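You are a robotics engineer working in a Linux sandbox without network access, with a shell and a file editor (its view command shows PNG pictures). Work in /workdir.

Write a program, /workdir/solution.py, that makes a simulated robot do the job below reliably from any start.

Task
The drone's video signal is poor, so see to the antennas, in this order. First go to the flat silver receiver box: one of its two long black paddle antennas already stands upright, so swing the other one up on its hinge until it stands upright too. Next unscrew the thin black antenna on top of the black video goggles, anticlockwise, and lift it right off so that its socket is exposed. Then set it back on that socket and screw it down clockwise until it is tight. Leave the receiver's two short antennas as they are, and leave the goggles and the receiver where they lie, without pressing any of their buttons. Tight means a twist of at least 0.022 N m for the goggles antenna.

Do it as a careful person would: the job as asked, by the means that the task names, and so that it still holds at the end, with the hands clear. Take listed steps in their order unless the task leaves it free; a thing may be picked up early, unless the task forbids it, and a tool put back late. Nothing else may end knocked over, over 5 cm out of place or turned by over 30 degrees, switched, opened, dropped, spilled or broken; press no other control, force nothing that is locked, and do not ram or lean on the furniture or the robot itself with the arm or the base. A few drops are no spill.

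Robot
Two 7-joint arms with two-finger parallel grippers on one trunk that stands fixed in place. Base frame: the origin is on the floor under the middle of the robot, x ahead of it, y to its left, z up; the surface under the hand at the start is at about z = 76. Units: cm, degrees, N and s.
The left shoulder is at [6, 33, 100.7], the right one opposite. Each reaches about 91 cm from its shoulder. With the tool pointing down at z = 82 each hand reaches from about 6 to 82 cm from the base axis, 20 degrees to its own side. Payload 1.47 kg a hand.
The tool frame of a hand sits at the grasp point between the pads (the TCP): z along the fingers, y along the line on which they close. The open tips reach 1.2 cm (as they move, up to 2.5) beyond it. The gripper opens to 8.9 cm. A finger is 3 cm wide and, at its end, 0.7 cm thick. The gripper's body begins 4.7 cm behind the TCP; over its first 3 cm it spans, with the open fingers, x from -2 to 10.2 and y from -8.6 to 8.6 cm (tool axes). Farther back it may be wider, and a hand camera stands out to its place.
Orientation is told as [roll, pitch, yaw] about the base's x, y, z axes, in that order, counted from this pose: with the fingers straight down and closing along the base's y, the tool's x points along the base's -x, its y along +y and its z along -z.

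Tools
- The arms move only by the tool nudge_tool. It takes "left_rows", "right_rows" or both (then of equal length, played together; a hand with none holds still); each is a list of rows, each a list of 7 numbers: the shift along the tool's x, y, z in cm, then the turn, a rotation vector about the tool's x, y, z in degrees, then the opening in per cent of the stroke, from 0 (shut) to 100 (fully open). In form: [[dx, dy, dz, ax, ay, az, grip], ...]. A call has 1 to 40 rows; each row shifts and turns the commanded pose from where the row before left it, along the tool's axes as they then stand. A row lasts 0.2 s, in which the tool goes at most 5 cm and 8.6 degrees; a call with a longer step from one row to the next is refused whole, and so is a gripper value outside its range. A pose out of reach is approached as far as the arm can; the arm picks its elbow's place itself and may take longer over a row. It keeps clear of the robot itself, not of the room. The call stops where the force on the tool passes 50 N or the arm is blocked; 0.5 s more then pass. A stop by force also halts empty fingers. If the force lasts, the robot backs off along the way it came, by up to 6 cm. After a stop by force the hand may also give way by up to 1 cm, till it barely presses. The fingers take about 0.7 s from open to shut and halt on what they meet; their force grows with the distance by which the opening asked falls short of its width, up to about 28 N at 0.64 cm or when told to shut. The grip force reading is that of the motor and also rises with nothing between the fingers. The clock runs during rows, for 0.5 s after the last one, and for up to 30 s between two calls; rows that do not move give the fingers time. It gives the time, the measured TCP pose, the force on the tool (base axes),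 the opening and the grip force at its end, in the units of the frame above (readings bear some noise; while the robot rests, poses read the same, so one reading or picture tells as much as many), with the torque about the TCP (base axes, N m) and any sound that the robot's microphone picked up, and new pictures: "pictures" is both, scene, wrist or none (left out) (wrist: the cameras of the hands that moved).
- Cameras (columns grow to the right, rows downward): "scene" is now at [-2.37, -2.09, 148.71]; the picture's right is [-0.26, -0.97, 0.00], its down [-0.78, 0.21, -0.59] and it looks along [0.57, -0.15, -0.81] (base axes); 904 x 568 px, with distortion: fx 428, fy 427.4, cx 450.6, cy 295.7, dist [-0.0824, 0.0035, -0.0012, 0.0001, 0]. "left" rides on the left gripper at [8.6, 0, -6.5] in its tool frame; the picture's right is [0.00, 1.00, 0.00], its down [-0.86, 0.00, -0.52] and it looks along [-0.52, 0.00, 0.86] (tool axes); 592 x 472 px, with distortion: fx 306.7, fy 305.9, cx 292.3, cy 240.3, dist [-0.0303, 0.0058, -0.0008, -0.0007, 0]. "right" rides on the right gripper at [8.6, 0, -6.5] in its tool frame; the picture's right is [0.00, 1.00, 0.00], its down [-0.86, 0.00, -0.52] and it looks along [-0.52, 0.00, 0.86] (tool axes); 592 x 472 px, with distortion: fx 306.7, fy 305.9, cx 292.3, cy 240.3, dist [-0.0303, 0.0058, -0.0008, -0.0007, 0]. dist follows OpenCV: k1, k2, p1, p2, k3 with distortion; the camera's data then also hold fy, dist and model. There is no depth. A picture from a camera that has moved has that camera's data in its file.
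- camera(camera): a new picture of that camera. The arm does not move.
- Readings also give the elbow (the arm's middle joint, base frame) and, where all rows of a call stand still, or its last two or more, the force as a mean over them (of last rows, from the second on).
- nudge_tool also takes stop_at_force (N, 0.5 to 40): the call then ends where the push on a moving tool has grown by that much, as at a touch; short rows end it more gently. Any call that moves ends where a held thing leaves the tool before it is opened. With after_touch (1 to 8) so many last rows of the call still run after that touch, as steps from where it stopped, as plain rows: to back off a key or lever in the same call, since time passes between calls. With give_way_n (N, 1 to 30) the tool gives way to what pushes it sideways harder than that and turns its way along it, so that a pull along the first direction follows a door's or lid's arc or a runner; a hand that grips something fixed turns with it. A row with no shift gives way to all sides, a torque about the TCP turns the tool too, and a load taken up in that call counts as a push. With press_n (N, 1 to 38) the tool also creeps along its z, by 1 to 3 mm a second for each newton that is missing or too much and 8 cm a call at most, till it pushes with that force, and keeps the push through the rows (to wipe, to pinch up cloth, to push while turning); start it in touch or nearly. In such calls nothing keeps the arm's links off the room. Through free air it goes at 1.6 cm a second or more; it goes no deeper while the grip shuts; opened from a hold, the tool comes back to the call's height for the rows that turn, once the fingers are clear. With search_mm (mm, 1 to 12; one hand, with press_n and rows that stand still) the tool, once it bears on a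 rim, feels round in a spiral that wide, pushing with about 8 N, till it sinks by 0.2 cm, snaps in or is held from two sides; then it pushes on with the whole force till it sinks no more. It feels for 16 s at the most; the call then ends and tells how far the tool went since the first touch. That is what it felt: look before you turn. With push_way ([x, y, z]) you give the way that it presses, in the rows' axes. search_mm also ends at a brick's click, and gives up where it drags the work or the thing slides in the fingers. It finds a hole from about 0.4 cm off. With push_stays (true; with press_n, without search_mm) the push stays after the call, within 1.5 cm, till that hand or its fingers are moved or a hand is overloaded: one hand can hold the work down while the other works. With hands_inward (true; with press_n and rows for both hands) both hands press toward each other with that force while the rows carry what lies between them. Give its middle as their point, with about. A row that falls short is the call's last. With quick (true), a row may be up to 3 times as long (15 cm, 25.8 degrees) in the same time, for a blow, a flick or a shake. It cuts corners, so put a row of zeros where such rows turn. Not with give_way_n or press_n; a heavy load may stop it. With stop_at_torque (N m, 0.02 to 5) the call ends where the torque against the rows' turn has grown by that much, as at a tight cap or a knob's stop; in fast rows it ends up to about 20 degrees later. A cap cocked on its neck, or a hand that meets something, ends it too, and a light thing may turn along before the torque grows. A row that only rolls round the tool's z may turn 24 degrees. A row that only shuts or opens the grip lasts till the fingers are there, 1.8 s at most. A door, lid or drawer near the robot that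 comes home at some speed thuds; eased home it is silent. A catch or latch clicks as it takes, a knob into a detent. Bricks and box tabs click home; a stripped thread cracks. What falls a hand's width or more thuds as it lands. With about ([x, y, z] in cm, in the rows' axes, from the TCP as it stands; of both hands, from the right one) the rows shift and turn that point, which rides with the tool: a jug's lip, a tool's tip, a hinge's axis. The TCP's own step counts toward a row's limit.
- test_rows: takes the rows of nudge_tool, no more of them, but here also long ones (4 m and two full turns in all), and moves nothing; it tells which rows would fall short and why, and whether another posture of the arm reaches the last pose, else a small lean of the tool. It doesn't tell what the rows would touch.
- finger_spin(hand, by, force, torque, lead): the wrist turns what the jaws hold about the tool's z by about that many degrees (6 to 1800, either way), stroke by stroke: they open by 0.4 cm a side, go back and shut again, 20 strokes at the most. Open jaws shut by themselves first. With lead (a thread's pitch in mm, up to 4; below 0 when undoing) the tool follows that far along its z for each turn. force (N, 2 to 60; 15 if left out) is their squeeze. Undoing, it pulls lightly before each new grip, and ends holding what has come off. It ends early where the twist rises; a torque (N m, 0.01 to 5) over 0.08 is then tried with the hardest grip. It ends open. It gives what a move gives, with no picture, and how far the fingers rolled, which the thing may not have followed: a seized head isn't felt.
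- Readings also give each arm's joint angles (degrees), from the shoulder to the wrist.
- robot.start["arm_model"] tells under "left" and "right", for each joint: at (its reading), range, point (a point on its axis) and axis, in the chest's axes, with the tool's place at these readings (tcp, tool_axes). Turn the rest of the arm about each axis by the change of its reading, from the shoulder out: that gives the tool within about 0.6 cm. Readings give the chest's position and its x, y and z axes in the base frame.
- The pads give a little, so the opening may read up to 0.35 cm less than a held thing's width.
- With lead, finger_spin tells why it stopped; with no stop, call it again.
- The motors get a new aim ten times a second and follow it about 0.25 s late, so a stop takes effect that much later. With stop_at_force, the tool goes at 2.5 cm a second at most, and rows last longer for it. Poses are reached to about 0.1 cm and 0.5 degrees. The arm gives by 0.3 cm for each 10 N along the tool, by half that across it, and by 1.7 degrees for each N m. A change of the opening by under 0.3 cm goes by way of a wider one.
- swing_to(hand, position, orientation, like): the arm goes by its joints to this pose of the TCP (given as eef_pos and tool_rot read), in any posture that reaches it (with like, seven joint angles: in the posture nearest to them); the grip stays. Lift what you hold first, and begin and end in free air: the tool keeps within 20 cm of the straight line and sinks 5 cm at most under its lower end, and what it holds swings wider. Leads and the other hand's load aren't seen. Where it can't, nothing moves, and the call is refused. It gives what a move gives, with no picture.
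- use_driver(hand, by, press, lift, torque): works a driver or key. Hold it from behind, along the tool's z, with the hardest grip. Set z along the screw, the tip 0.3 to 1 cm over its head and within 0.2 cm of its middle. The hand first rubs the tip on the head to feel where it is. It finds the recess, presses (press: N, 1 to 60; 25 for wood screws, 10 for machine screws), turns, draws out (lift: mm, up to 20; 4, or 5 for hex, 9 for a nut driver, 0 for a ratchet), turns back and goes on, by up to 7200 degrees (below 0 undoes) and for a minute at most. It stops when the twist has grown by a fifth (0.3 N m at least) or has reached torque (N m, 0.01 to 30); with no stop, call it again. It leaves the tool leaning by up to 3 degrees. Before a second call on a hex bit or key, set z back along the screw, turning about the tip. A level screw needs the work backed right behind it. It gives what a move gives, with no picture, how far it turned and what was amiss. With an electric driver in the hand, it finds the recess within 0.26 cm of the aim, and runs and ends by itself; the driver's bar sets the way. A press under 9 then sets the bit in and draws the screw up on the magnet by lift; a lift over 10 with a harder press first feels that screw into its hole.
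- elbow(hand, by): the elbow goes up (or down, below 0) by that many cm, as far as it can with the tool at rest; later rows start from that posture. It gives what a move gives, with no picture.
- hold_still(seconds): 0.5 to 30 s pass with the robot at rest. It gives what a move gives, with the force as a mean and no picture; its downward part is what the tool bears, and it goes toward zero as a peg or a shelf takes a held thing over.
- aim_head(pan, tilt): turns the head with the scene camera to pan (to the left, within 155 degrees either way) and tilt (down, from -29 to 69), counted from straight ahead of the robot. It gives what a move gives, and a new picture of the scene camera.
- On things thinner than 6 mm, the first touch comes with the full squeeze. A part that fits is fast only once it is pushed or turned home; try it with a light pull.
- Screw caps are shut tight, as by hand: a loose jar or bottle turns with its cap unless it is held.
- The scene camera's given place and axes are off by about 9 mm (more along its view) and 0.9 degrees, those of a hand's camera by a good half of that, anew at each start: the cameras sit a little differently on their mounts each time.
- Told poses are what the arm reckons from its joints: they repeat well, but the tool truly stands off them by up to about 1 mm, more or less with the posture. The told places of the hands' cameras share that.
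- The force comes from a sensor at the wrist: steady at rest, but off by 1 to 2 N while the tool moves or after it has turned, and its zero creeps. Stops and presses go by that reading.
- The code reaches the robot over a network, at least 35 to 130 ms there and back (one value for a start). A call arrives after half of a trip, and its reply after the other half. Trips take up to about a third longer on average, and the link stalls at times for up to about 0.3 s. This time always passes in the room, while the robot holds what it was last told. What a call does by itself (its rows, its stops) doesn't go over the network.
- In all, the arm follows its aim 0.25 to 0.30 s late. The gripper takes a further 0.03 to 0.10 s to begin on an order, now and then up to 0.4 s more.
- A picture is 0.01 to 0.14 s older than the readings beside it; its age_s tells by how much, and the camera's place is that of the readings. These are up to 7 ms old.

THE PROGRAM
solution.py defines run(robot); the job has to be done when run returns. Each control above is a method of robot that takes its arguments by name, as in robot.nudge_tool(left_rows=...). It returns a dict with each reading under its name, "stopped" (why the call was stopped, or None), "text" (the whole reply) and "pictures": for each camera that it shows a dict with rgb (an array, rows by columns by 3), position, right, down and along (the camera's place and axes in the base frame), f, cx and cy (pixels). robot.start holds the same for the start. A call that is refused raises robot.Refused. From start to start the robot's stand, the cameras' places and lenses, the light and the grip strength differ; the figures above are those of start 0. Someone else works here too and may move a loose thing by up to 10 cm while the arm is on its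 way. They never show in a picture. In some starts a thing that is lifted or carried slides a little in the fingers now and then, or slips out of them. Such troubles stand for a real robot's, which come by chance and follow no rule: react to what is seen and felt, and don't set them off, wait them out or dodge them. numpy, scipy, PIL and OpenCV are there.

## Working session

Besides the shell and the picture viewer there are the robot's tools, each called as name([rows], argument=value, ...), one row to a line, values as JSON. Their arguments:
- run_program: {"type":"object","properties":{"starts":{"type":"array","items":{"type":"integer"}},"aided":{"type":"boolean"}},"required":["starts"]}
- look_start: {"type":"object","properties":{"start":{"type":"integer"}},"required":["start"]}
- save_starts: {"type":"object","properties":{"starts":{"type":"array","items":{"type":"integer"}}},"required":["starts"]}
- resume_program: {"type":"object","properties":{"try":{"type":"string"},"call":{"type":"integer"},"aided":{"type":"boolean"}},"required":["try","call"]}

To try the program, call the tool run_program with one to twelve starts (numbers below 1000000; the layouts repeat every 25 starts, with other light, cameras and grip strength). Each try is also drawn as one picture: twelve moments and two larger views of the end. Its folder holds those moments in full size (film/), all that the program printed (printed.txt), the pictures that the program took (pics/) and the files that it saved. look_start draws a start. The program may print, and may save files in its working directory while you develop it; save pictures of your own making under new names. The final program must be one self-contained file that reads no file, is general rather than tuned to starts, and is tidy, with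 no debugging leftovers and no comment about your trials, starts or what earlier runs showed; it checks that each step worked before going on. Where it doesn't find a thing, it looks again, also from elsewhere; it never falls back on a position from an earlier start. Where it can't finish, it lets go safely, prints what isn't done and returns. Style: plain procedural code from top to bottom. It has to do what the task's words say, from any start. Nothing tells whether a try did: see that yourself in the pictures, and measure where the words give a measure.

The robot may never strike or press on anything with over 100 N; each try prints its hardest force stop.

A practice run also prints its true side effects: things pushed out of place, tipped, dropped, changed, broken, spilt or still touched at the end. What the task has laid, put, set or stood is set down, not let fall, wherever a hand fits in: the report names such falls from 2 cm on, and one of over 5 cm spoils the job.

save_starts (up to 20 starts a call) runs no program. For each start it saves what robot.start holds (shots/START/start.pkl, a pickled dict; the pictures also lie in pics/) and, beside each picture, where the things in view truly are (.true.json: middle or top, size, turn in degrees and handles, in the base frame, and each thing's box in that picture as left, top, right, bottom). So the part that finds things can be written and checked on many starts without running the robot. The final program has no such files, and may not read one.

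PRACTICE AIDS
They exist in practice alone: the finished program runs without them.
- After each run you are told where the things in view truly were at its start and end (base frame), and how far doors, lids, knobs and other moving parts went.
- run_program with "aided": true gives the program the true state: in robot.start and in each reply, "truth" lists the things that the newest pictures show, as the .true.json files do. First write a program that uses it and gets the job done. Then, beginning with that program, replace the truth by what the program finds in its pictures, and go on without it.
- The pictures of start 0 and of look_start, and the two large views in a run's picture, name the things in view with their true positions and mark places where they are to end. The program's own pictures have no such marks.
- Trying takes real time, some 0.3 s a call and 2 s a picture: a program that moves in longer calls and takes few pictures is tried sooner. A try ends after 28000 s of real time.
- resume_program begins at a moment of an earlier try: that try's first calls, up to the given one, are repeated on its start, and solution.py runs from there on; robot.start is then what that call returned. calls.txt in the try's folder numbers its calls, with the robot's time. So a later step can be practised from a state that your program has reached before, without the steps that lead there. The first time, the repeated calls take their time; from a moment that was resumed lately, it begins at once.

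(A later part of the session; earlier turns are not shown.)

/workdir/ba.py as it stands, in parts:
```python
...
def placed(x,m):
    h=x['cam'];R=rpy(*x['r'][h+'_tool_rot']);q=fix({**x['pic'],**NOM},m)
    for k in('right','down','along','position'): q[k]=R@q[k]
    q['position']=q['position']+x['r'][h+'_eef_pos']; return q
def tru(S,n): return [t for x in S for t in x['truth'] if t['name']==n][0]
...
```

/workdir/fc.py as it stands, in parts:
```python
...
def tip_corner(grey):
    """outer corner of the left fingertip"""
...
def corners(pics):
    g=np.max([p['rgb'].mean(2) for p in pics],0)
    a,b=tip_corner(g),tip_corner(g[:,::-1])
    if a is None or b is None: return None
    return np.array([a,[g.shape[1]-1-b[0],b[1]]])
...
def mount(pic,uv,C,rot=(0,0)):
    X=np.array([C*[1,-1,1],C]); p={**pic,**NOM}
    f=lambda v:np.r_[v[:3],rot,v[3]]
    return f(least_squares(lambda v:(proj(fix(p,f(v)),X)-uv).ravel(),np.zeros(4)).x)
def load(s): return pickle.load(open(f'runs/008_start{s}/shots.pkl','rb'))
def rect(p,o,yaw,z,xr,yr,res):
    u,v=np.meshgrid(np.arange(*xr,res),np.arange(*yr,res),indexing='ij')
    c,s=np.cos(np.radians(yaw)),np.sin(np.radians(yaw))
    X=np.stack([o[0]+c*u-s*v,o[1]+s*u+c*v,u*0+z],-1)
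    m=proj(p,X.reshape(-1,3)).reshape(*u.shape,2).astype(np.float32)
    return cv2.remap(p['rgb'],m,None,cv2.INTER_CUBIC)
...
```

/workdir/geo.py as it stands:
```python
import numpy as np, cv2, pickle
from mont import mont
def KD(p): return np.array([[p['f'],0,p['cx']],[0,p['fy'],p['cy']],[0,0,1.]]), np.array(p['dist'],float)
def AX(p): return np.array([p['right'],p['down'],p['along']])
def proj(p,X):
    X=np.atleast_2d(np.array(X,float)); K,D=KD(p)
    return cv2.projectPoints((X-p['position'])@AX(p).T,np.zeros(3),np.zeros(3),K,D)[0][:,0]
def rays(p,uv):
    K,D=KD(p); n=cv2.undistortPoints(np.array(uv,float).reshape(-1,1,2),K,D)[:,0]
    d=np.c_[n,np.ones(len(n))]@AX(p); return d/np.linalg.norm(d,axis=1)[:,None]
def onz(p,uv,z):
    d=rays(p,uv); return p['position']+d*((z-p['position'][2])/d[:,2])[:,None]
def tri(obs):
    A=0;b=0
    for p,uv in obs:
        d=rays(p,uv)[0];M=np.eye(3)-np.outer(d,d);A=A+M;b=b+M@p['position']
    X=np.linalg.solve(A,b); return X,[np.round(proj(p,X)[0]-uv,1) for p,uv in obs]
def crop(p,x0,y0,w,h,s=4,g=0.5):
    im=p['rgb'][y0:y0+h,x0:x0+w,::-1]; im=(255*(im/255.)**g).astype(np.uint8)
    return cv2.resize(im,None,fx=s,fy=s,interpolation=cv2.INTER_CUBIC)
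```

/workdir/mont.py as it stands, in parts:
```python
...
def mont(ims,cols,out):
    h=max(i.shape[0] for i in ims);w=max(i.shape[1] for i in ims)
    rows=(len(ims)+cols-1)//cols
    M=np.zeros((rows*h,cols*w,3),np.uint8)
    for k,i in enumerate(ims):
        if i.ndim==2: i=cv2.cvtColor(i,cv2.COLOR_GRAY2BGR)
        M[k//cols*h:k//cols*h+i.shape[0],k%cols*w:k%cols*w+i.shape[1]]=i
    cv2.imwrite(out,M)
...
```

```bash
cd /workdir && cat e7.py && cat e6.py && cat e5.py && cat mont.py && ls runs runs/008_start1 runs/008_start1/pics; nproc; python3 -c "import cv2,scipy,numpy;print(cv2.__version__,scipy.__version__,numpy.__version__)"
```

```text
T = {}
def sn(robot, h, tag):
    snap(robot, h, tag)
    for t in SH[-1]['truth']:
        if t['name'] in T and np.linalg.norm(np.subtract(t['centre'], T[t['name']]['centre'])) > .5: print('MOVED', tag, t['name'], T[t['name']]['centre'], t['centre'], t.get('yaw'))
        T[t['name']] = t
def run(robot):
    note(robot.start)
    for t in robot.start['truth']: T[t['name']] = t
    for h, s in (('right', -1), ('left', 1)):
        p, R = pose(h)
        go(robot, h, [([p[0] - 3, p[1], 108], R), ([38, s * 30, 108], rpy(0, 0, -40))], 100)
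        note(robot.swing_to(hand=h, position=[38, s * 30, 108], orientation=[0, 0, -40], like=[5, -25, 0, 125, 0, 80, s * 140])); S[h] = np.array([38., s * 30, 108]), rpy(0, 0, -40)
        sn(robot, h, 'survey')
    h = 'left'
    def paddle():
        t = T['first receiver paddle antenna']; a = unit(t['axis'])
        return np.array(t['pivot']), a, np.cross(UP, a)
    def hook(ang, gap=0):
        pv, a, dh = paddle()
        face = np.interp(ang, [14, 90], [50, 90]); lean = 30
        R = turn(a, face - 90) @ frame(-UP + a * np.tan(np.radians(lean)), dh)
        tip = pv + turn(a, ang) @ dh * 13.15
        return tip + R[:, 1] * (1.2 + gap) - R[:, 2] * 1.0, R
    pv, a, dh = paddle()
    go(robot, h, [(pv - a * 9 + UP * 18, rpy(0, 0, -30))], 100, still=2); sn(robot, h, 'near')
    pv, a, dh = paddle()
    go(robot, h, [(pv - a * 7 - dh * 1 + UP * 18, rpy(0, 0, -100))], 100, still=2); sn(robot, h, 'near2')
    go(robot, h, [(pv - a * 12 + dh * 6 + UP * 14, rpy(0, -25, -40))], 100, still=2); sn(robot, h, 'near3')
    p, R = hook(13.7)
    go(robot, h, [(p + dh * 3 + UP * 6, R)], 0, still=2); sn(robot, h, 'pre')
    go(robot, h, [(p + dh * 3 + UP * 16 - a * 10, R), ([38, 35, 108], rpy(0, 0, -40))], 100)
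    h = 'right'
    def at(z, yaw, tilt=0):
        A = np.array(T['goggles antenna']['centre']) + [-0.5, -0.2, 0]
        return np.array([A[0], A[1], z]), rpy(0, tilt, yaw)
    go(robot, h, [at(98, -40)], 100, still=2); sn(robot, h, 'near')
    go(robot, h, [at(96, -60, -25)], 100, still=2); sn(robot, h, 'tilt')
    go(robot, h, [at(95, -110)], 100, still=2); sn(robot, h, 'near2')
    go(robot, h, [at(88.3, -110), at(88.3, -90)], 100, still=2); sn(robot, h, 'in90')
    go(robot, h, [at(88.3, -180)], 100, still=2); sn(robot, h, 'in180')
    go(robot, h, [at(88.3, -270)], 100, still=2); sn(robot, h, 'in270')
    go(robot, h, [at(88.3, -330)], 100, still=2); sn(robot, h, 'in330')
    go(robot, h, [at(100, -330), ([30, -50, 110], rpy(0, 0, -270))], 100)
def brief(robot):
    snap(robot, 'right')
    print('    ', [(t['centre'], t['yaw'], t['tilt'], t['foot_top_z']) for t in SH[-1]['truth'] if t['name'] in ('goggles antenna', 'video goggles')])
def run(robot):
    note(robot.start); h = 'right'
    def extra(): return [l for l in S['r']['text'].split('\n') if not l.startswith(('left_', 'right_', 'chest', 'clock', 'head', 'right joints'))]
    y = -90; n = 0
    for k in range(60):
        d = 10 if y > -180 else 4
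        y -= d
        r = note(robot.nudge_tool(right_rows=[[0, 0, 0, 0, 0, d, 0]] + [[0] * 7] * 4))
        m = r['right_moment'][2] - 0.132 * abs(np.sin(np.radians(y / 2)))
        print(y, r['right_tool_rot'][2], round(m, 3), r['right_ft_force'], r['right_width'], extra())
        if m > 0.02:
            n += 1
            if n % 2: brief(robot)
        if n > 16 or y < -370: break
    r = note(robot.nudge_tool(right_rows=[[0, 0, 0, 0, 0, 0, 56]] * 3 + [[0, 0, -2, 0, 0, 0, 56]] * 5)); brief(robot)
    print('.' * 1500)
def brief(robot):
    snap(robot, 'right')
    print('    ', [(t['centre'], t['yaw'], t['tilt'], t['foot_top_z']) for t in SH[-1]['truth'] if t['name'] in ('goggles antenna', 'video goggles')])
def run(robot):
    note(robot.start)
    A = np.array(truth(robot, 'goggles antenna')['centre']) + [-0.5, -0.2, 0]
    go(robot, 'right', [([42, -33, 108], rpy(0, 0, -60))], 100)
    note(robot.swing_to(hand='right', position=[42, -33, 108], orientation=[0, 0, -90], like=[0, -20, 0, 120, 0, 75, -90])); S['right'] = np.array([42., -33, 108]), rpy(0, 0, -90)
    h = 'right'
    def at(z, yaw): return np.array([A[0], A[1], z]), rpy(0, 0, yaw)
    go(robot, h, [([50, -27, 104], rpy(0, 0, -100)), at(98, -159)], pct(5), still=2); show(h)
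    for z in (88.4, 88.0, 87.9, 87.8, 87.7, 87.6, 87.5):
        go(robot, h, [at(z, -159)], pct(5), step=1, still=3); show(h, 'palm')
        if z == 88.4: f0 = S['r']['right_ft_force'][2]
        if S['r']['right_ft_force'][2] - f0 > 2: break
    z = 88.3
    go(robot, h, [at(z, -159)], pct(5))
    y0 = -159
    for k in range(6):
        go(robot, h, [], 0, still=4); show(h, 'shut')
        z += 0.07 * (-90 - y0) / 360
        go(robot, h, [at(z, (y0 - 90) / 2), at(z, -90)], 0, turn=8, still=4); show(h, 'turned %d' % k); f0 = S['r']['right_ft_force'][2]
        go(robot, h, [at(z + .3, -90)], 0, still=4); show(h, 'pull'); f1 = S['r']['right_ft_force'][2]
        brief(robot)
        im = SH[-1]['pic']['rgb'][240:330, 270:320].astype(int)
        if ((im[..., 0] - im[..., 2]) > 40).sum() > 10: break
        go(robot, h, [at(z, -90)], 0)
        go(robot, h, [], pct(5), still=2)
        go(robot, h, [at(z, -180), at(z, -270)], pct(5), turn=20, still=2); y0 = -270; show(h, 'back')
    go(robot, h, [at(z + 3, -90)], 0, step=.5, still=3); show(h, 'lift'); brief(robot)
    for dz in (.5, .2, .1, 0, -.1):
        go(robot, h, [at(z + dz, -90)], 0, step=.5, still=3); show(h, 'down')
    brief(robot)
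    z -= .1
    for k in range(3):
        for y in (-120, -150, -180, -210, -240, -270):
            z -= 0.07 / 12
            go(robot, h, [at(z, y)], 0, still=3); show(h, 'in')
        go(robot, h, [], pct(5), still=3); show(h, 'open'); brief(robot)
        z = 88.35
        go(robot, h, [at(z, -270), at(z, -180), at(z, -90)], pct(5), turn=20, still=2); show(h, 'back')
        go(robot, h, [], 0, still=4); show(h, 'shut')
import sys,cv2,numpy as np
def mont(ims,cols,out):
    h=max(i.shape[0] for i in ims);w=max(i.shape[1] for i in ims)
    rows=(len(ims)+cols-1)//cols
    M=np.zeros((rows*h,cols*w,3),np.uint8)
    for k,i in enumerate(ims):
        if i.ndim==2: i=cv2.cvtColor(i,cv2.COLOR_GRAY2BGR)
        M[k//cols*h:k//cols*h+i.shape[0],k%cols*w:k%cols*w+i.shape[1]]=i
    cv2.imwrite(out,M)
if __name__=='__main__':
    mont([cv2.imread(f) for f in sys.argv[3:]],int(sys.argv[2]),sys.argv[1])
runs:
002_start0
003_start0
004_start0
005_start0
006_start0
007_start0
008_start1
008_start2
008_start3
008_start4
008_start5
008_start6

runs/008_start1:
calls.txt
film
film.png
pics
printed.txt
shots.pkl
solution.py

runs/008_start1/pics:
000_left.json
000_left.png
000_right.json
000_right.png
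000_scene.json
000_scene.png
003_right.json
003_right.png
008_left.json
008_left.png
010_left.json
010_left.png
013_left.json
013_left.png
015_left.json
015_left.png
018_left.json
018_left.png
022_right.json
022_right.png
024_right.json
024_right.png
026_right.json
026_right.png
029_right.json
029_right.png
031_right.json
031_right.png
034_right.json
034_right.png
036_right.json
036_right.png
2
4.12.0 1.16.1 2.3.5
```

```bash
cd /workdir && python3 -c "
from fc import *
ims=[]
for s in (1,4):
    S=load(s)
    ims+=[x['pic']['rgb'][...,::-1] for x in S if x['cam']=='left']
    ims+=[x['pic']['rgb'][...,::-1] for x in S if x['cam']=='right'][:1]
mont(ims,3,'v/a.png')
S=load(1)
for t in S[2]['truth']: print(t)
"
```

```text
{'name': 'first receiver paddle antenna', 'centre': [63.6, 31.1, 78.7], 'handles': [[63.8, 31.8, 78.8]], 'moves': 'turns', 'axis': [0.94, -0.35, 0.0], 'pivot': [61.3, 25.1, 77.1], 'now': 13.7, 'shut_open': [14.0, 90.0]}
{'name': 'video goggles', 'centre': [48.1, -27.3, 80.3], 'size': [18.4, 18.2, 9.0], 'yaw': -79.0, 'tilt': 0, 'foot_top_z': [75.8, 84.8]}
{'name': 'second receiver paddle antenna', 'centre': [62.7, 22.0, 83.9], 'handles': [[62.7, 22.0, 84.6]], 'moves': 'turns', 'axis': [-0.3, -0.95, 0.0], 'pivot': [62.7, 22.0, 77.1], 'now': 90.0, 'shut_open': [13.0, 90.0]}
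{'name': 'front left motor', 'centre': [68.7, 23.7, 97.0], 'handles': [[68.7, 23.7, 96.9]], 'moves': 'turns', 'axis': [0.0, 0.0, 1.0], 'pivot': [68.7, 23.7, 97.7], 'now': -0.0, 'shut_open': [0.0, 360.0]}
{'name': 'first receiver stub antenna', 'centre': [56.7, 26.8, 77.2], 'handles': [[56.8, 26.9, 77.2]], 'moves': 'turns', 'axis': [0.4, -0.92, 0.0], 'pivot': [54.9, 26.0, 77.1], 'now': -0.0, 'shut_open': [0.0, 90.0]}
{'name': 'video receiver', 'centre': [56.0, 20.6, 77.0], 'size': [10.1, 13.1, 2.0], 'yaw': -66.0, 'tilt': 0, 'foot_top_z': [76.0, 78.0]}
{'name': 'second receiver stub antenna', 'centre': [61.2, 17.1, 77.2], 'handles': [[61.4, 17.2, 77.2]], 'moves': 'turns', 'axis': [0.4, -0.92, 0.0], 'pivot': [59.4, 16.3, 77.1], 'now': -0.0, 'shut_open': [0.0, 90.0]}
{'name': 'primary touchpad button', 'centre': [71.9, 33.2, 76.9], 'handles': [[71.9, 33.2, 77.0]], 'moves': 'slides', 'axis': [0.0, 0.0, -1.0], 'now': -0.0, 'shut_open': [0.0, 0.1]}
{'name': 'goggles antenna', 'centre': [54.1, -21.6, 88.5], 'size': [1.2, 2.3, 7.9], 'yaw': -79.0, 'tilt': 0, 'foot_top_z': [84.5, 92.4]}
{'name': 'secondary touchpad button', 'centre': [73.3, 29.3, 76.9], 'handles': [[73.3, 29.3, 77.0]], 'moves': 'slides', 'axis': [0.0, 0.0, -1.0], 'now': -0.0, 'shut_open': [0.0, 0.1]}
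{'name': 'goggles top strap', 'centre': [37.6, -29.0, 80.2], 'corners': [[39.8, -29.6, 84.3], [39.7, -27.2, 84.3], [34.7, -28.6, 76.3], [35.2, -30.9, 76.3]], 'top_z': 84.3, 'own_corners': [[39.8, -29.6, 84.3], [39.7, -27.2, 84.3], [34.7, -28.6, 76.3], [35.2, -30.9, 76.3]], 'lies_open': 0.61}
{'name': 'alt key', 'centre': [72.6, 35.9, 77.0], 'handles': [[72.6, 35.9, 77.2]], 'moves': 'slides', 'axis': [0.0, 0.0, -1.0], 'now': -0.0, 'shut_open': [0.0, 0.1]}
{'name': 'menu key', 'centre': [72.1, 37.6, 77.0], 'handles': [[72.1, 37.6, 77.2]], 'moves': 'slides', 'axis': [0.0, 0.0, -1.0], 'now': -0.0, 'shut_open': [0.0, 0.1]}
{'name': 'fn key', 'centre': [71.5, 39.2, 77.0], 'handles': [[71.5, 39.2, 77.2]], 'moves': 'slides', 'axis': [0.0, 0.0, -1.0], 'now': -0.0, 'shut_open': [0.0, 0.1]}
{'name': 'space key', 'centre': [74.4, 30.8, 77.0], 'handles': [[74.4, 30.8, 77.2]], 'moves': 'slides', 'axis': [0.0, 0.0, -1.0], 'now': -0.0, 'shut_open': [0.0, 0.1]}
{'name': 'control key', 'centre': [70.8, 41.1, 77.0], 'handles': [[70.8, 41.1, 77.2]], 'moves': 'slides', 'axis': [0.0, 0.0, -1.0], 'now': -0.0, 'shut_open': [0.0, 0.1]}
```

View /workdir/v/a.png

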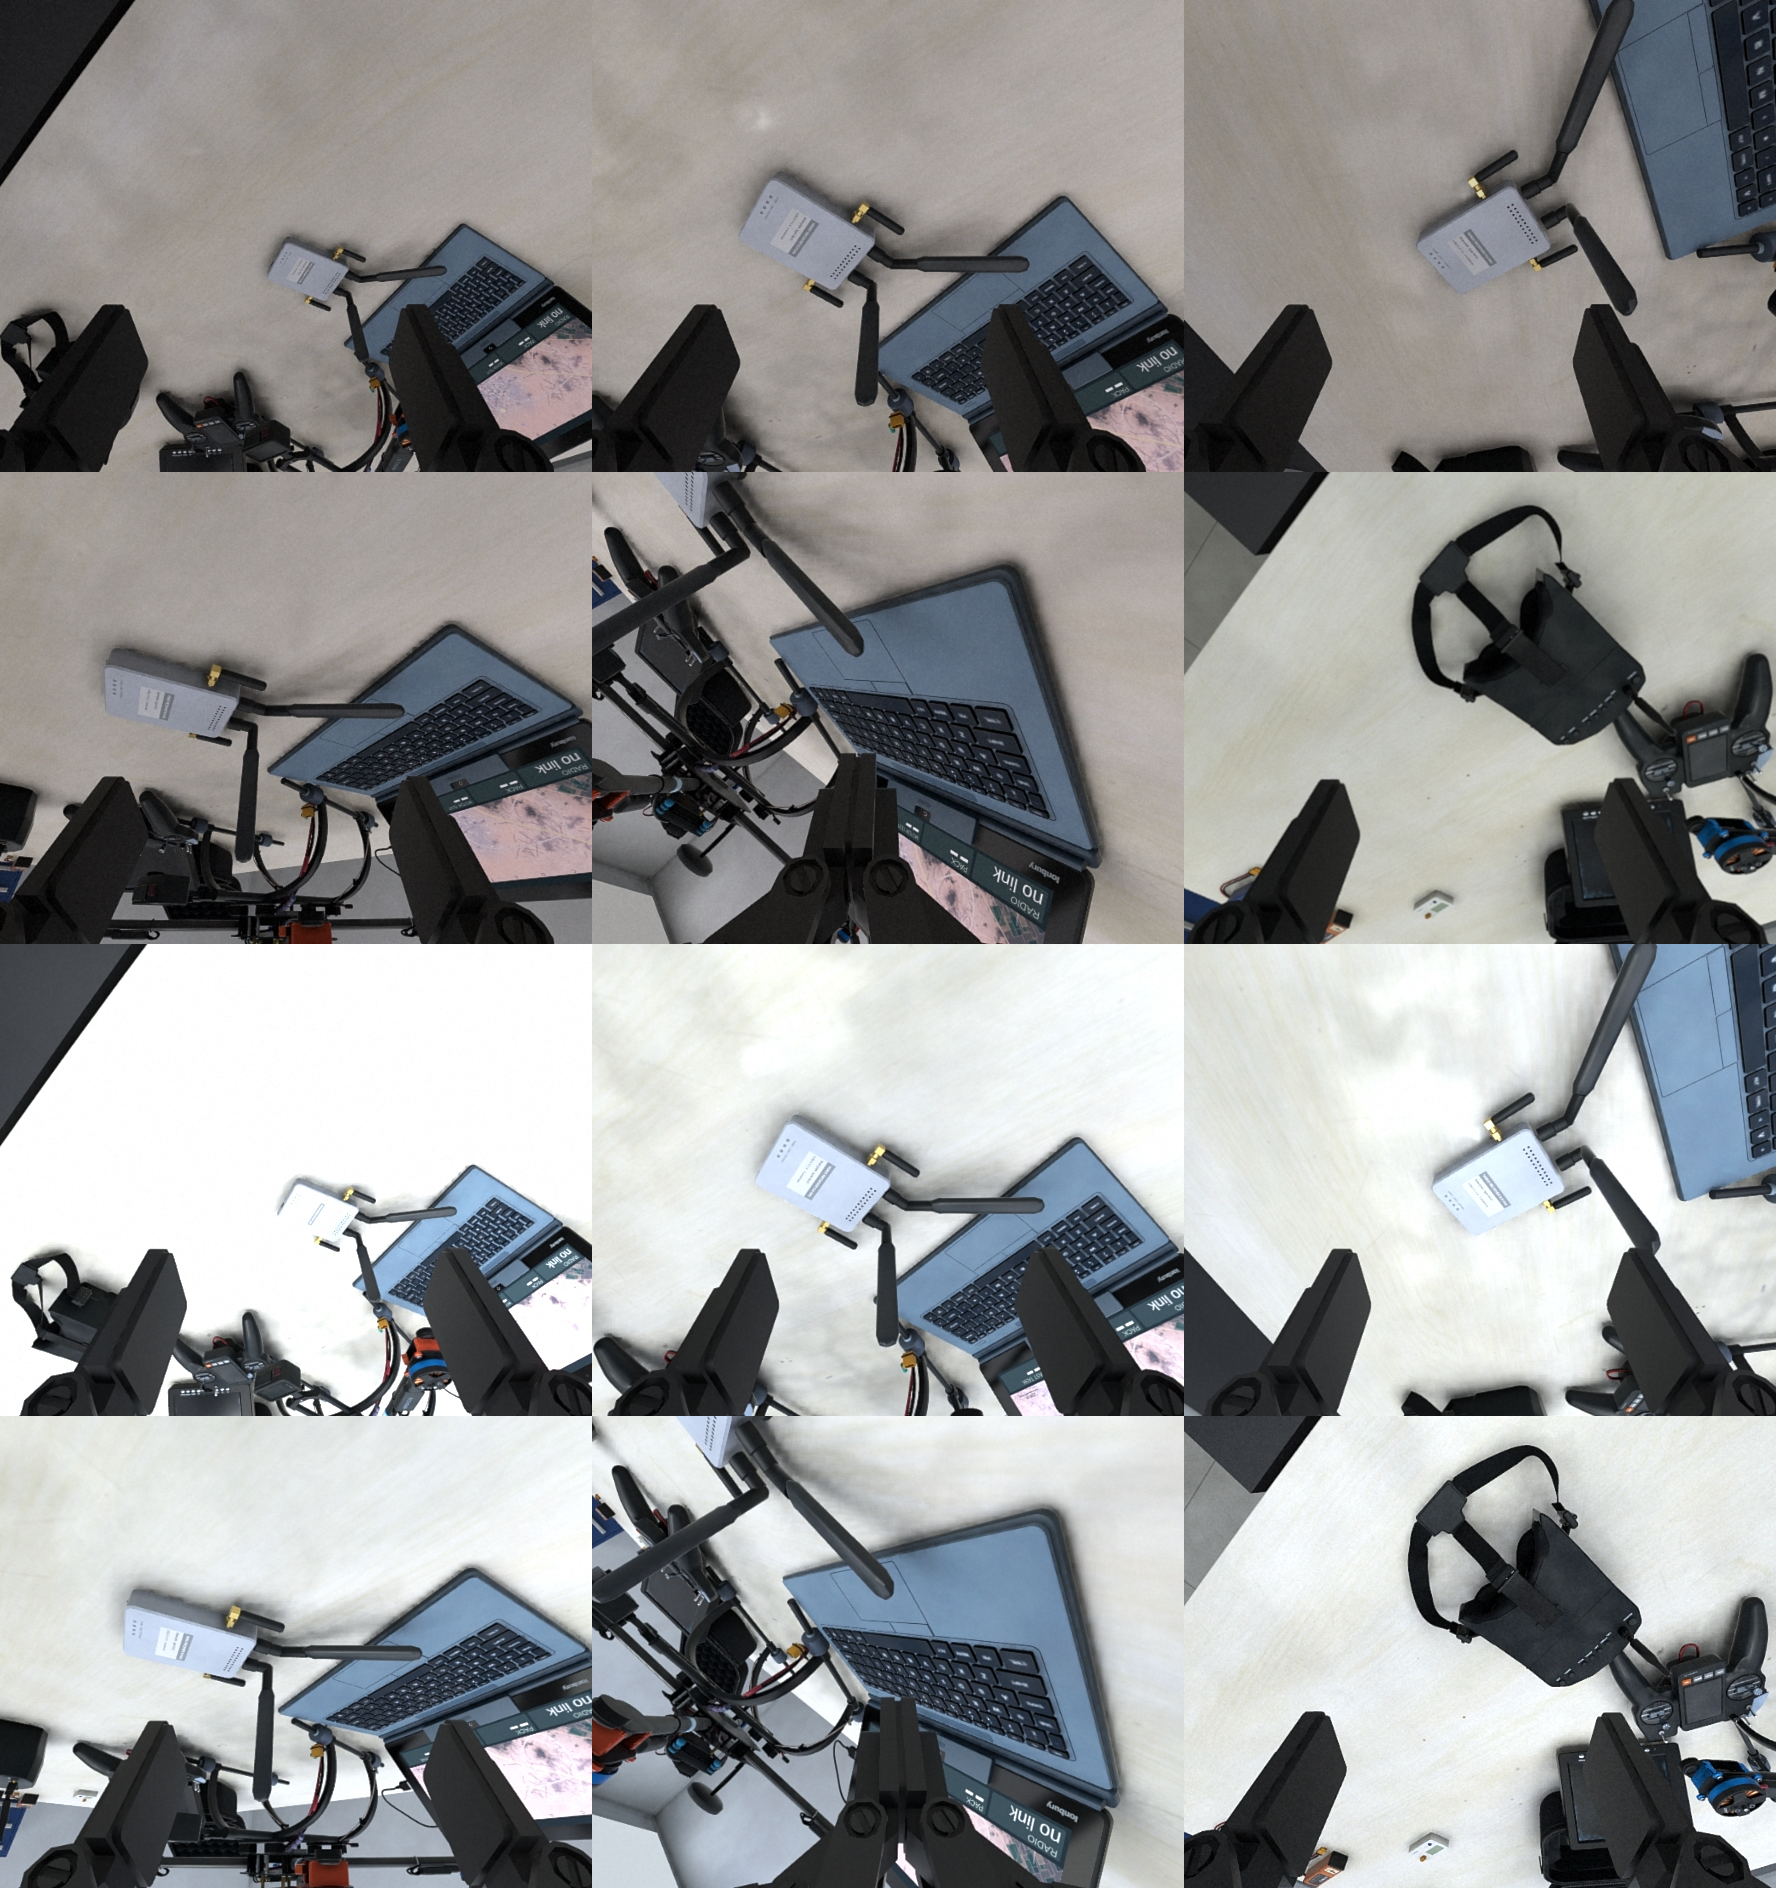

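View /workdir/start0/pics/000_scene.png

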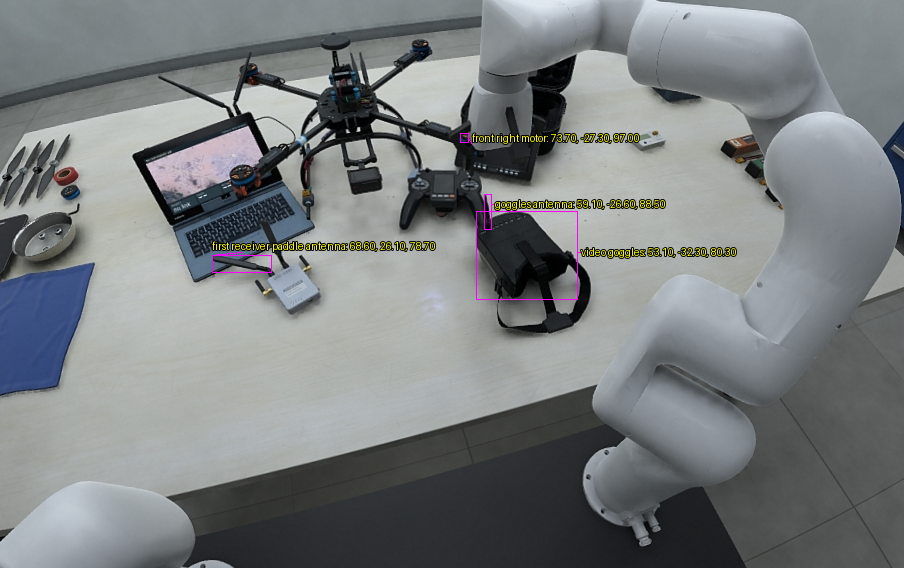

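```bash
cd /workdir && python3 -c "
from fc import *
ims=[]
S=load(2)
ims+=[(255*(x['pic']['rgb'][...,::-1]/255)**.6).astype(np.uint8) for x in S if x['cam']=='right'][1:]
S=pickle.load(open('runs/005_start0/shots.pkl','rb'))
print([(i,x['cam'],x['tag']) for i,x in enumerate(S)])
S6=pickle.load(open('runs/006_start0/shots.pkl','rb'))
print([(i,x['cam'],x['tag'],x['r']['right_eef_pos'],x['r']['right_tool_rot'][2]) for i,x in enumerate(S6)])
ims+=[(255*(x['pic']['rgb'][...,::-1]/255)**.6).astype(np.uint8) for x in (S6[1],S6[6])]
mont(ims,3,'v/a.png')
"
```

```text
[(0, 'left', ''), (1, 'left', ''), (2, 'left', ''), (3, 'left', ''), (4, 'left', ''), (5, 'left', ''), (6, 'left', ''), (7, 'right', ''), (8, 'right', ''), (9, 'right', ''), (10, 'right', ''), (11, 'right', ''), (12, 'right', ''), (13, 'right', ''), (14, 'right', ''), (15, 'right', ''), (16, 'right', ''), (17, 'right', ''), (18, 'right', ''), (19, 'right', ''), (20, 'right', ''), (21, 'right', ''), (22, 'left', '')]
[(0, 'right', '', [58.59, -26.79, 88.54], -90.1), (1, 'right', '', [58.6, -26.84, 88.56], -90.1), (2, 'right', '', [58.56, -26.81, 88.56], -90.1), (3, 'right', '', [58.64, -26.81, 88.64], -90.3), (4, 'right', '', [58.59, -26.82, 88.65], -90.0), (5, 'right', '', [58.64, -26.78, 88.65], -90.2), (6, 'right', '', [58.46, -26.95, 90.29], -33.4), (7, 'right', '', [58.37, -26.81, 90.22], -33.9), (8, 'right', '', [58.53, -26.79, 88.42], 90.0), (9, 'right', '', [58.56, -26.85, 88.35], 89.8), (10, 'right', '', [58.61, -26.79, 88.41], 90.1)]
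```

View /workdir/v/a.png

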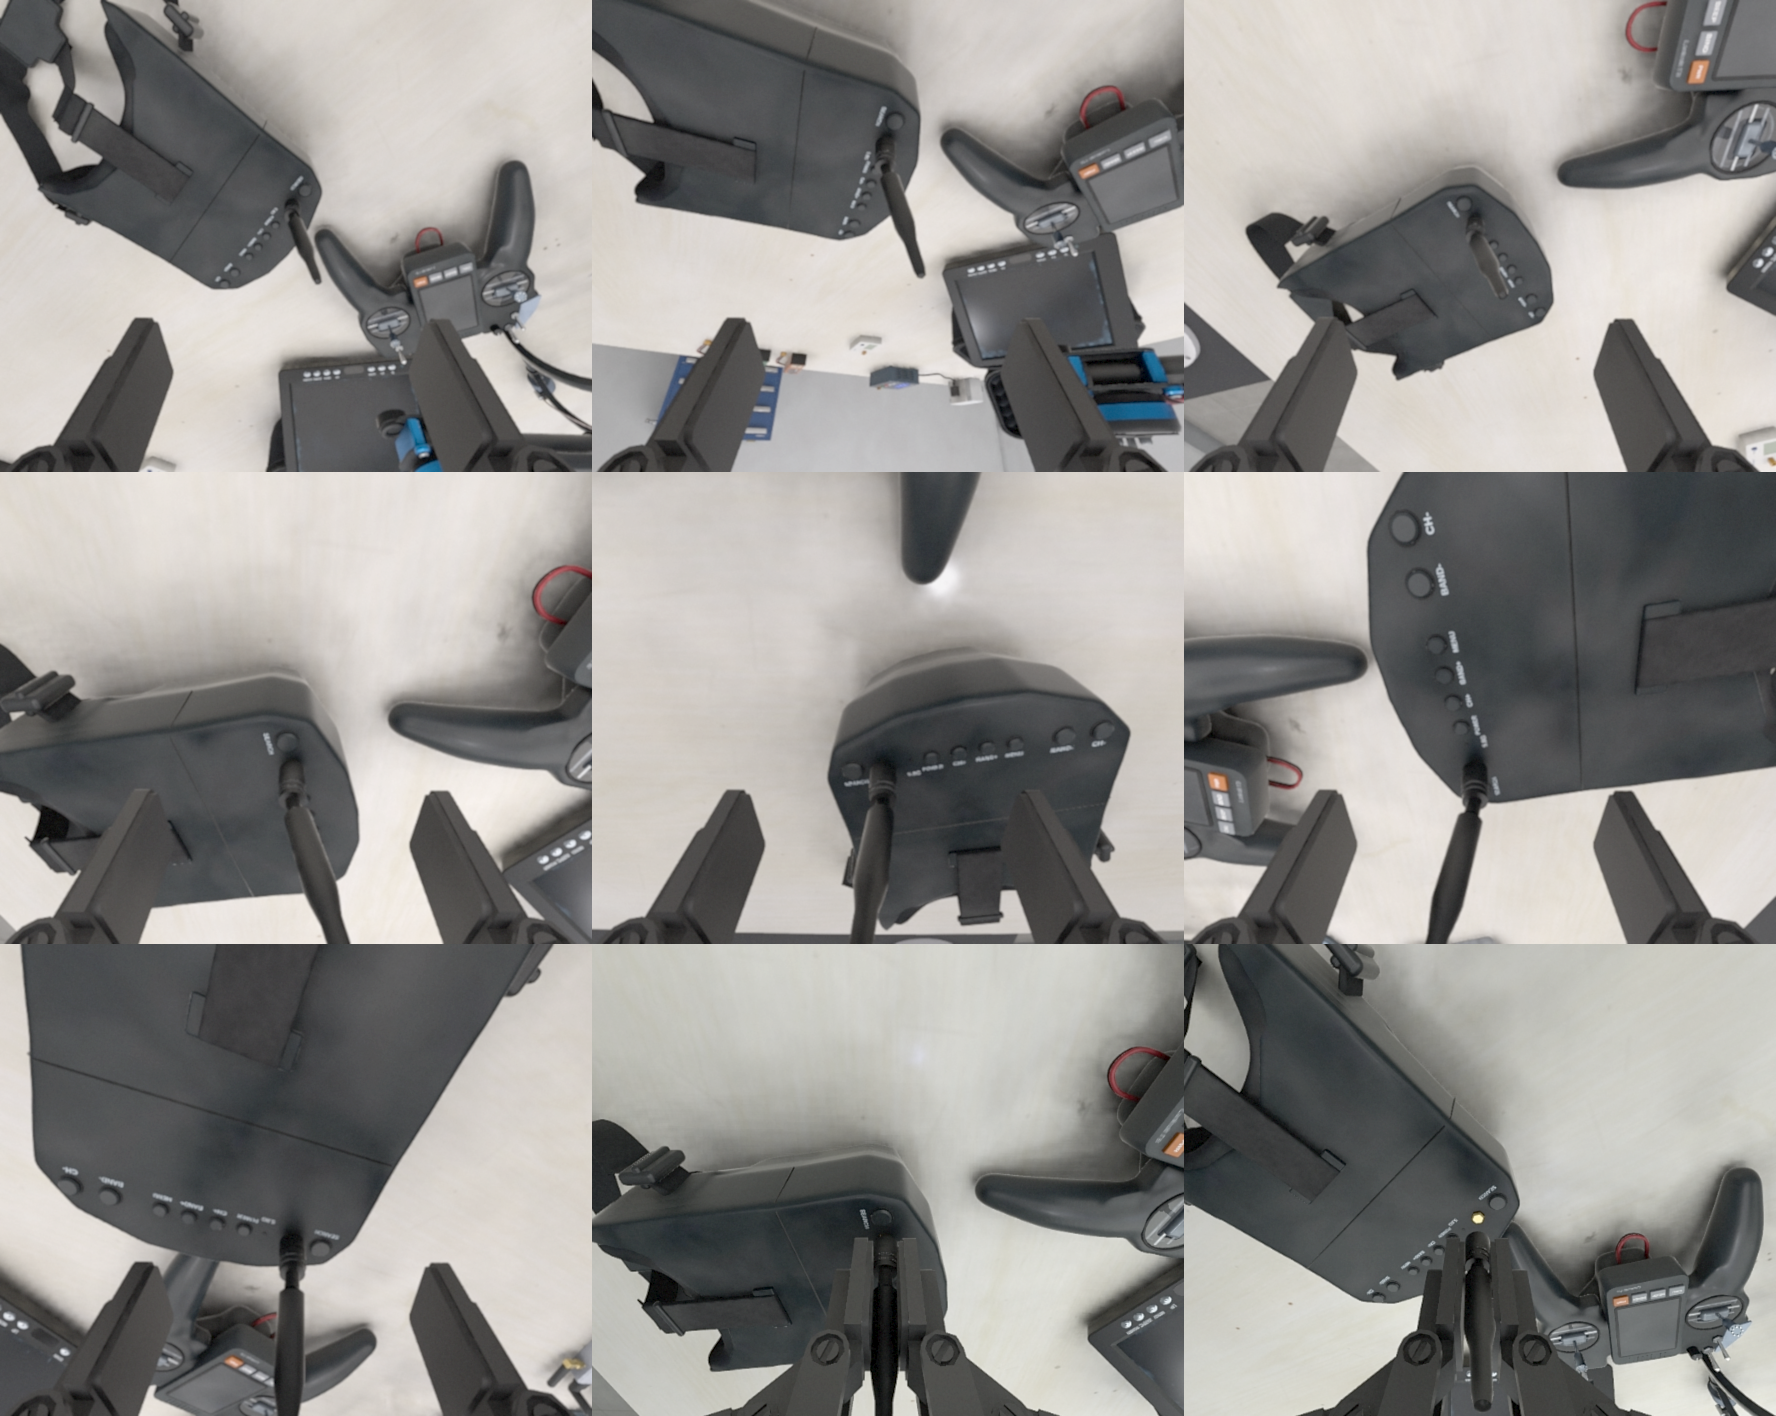

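```bash
cd /workdir && cat > t1.py <<'E'
from ba import *
C=np.array([1.47,5.14,1.03]);ims=[];fs=[]
for s in range(1,7):
    S=load(s);X=[x for x in S if x['cam']=='left' and x['tag']!='pre']
    g=np.max([x['pic']['rgb'].mean(2) for x in X],0); fs.append(g[260:400].astype(np.uint8))
    uv=corners([x['pic'] for x in X]); print(s,tip_corner(g),tip_corner(g[:,::-1]))
    if uv is None: continue
    m=mount(X[0]['pic'],uv,C)
    for x in X[1:3]:
        im=rect(placed(x,m),tru(S,'video receiver')['centre'],24,77.1,(-7,9),(-7,7),.02)
        im=np.ascontiguousarray(im[...,::-1]);im[::50,::5]=(0,0,255);im[::5,::50]=(0,0,255);im[350,:]=(0,255,0);im[:,350]=(0,255,0);ims.append(im)
mont(ims,2,'v/a.png');mont(fs,2,'v/b.png')
E
python3 t1.py
```

```text
1 [102.90555457 304.14248306] [165.46087109 303.62929688]
2 [118.33893637 299.42920674] None
3 [117.68318703 305.02703332] None
4 [148.36866029 304.53269549] None
5 [136.31189133 310.28286533] [168.04790646 310.6935813 ]
6 [134.06712324 321.24423733] None
```

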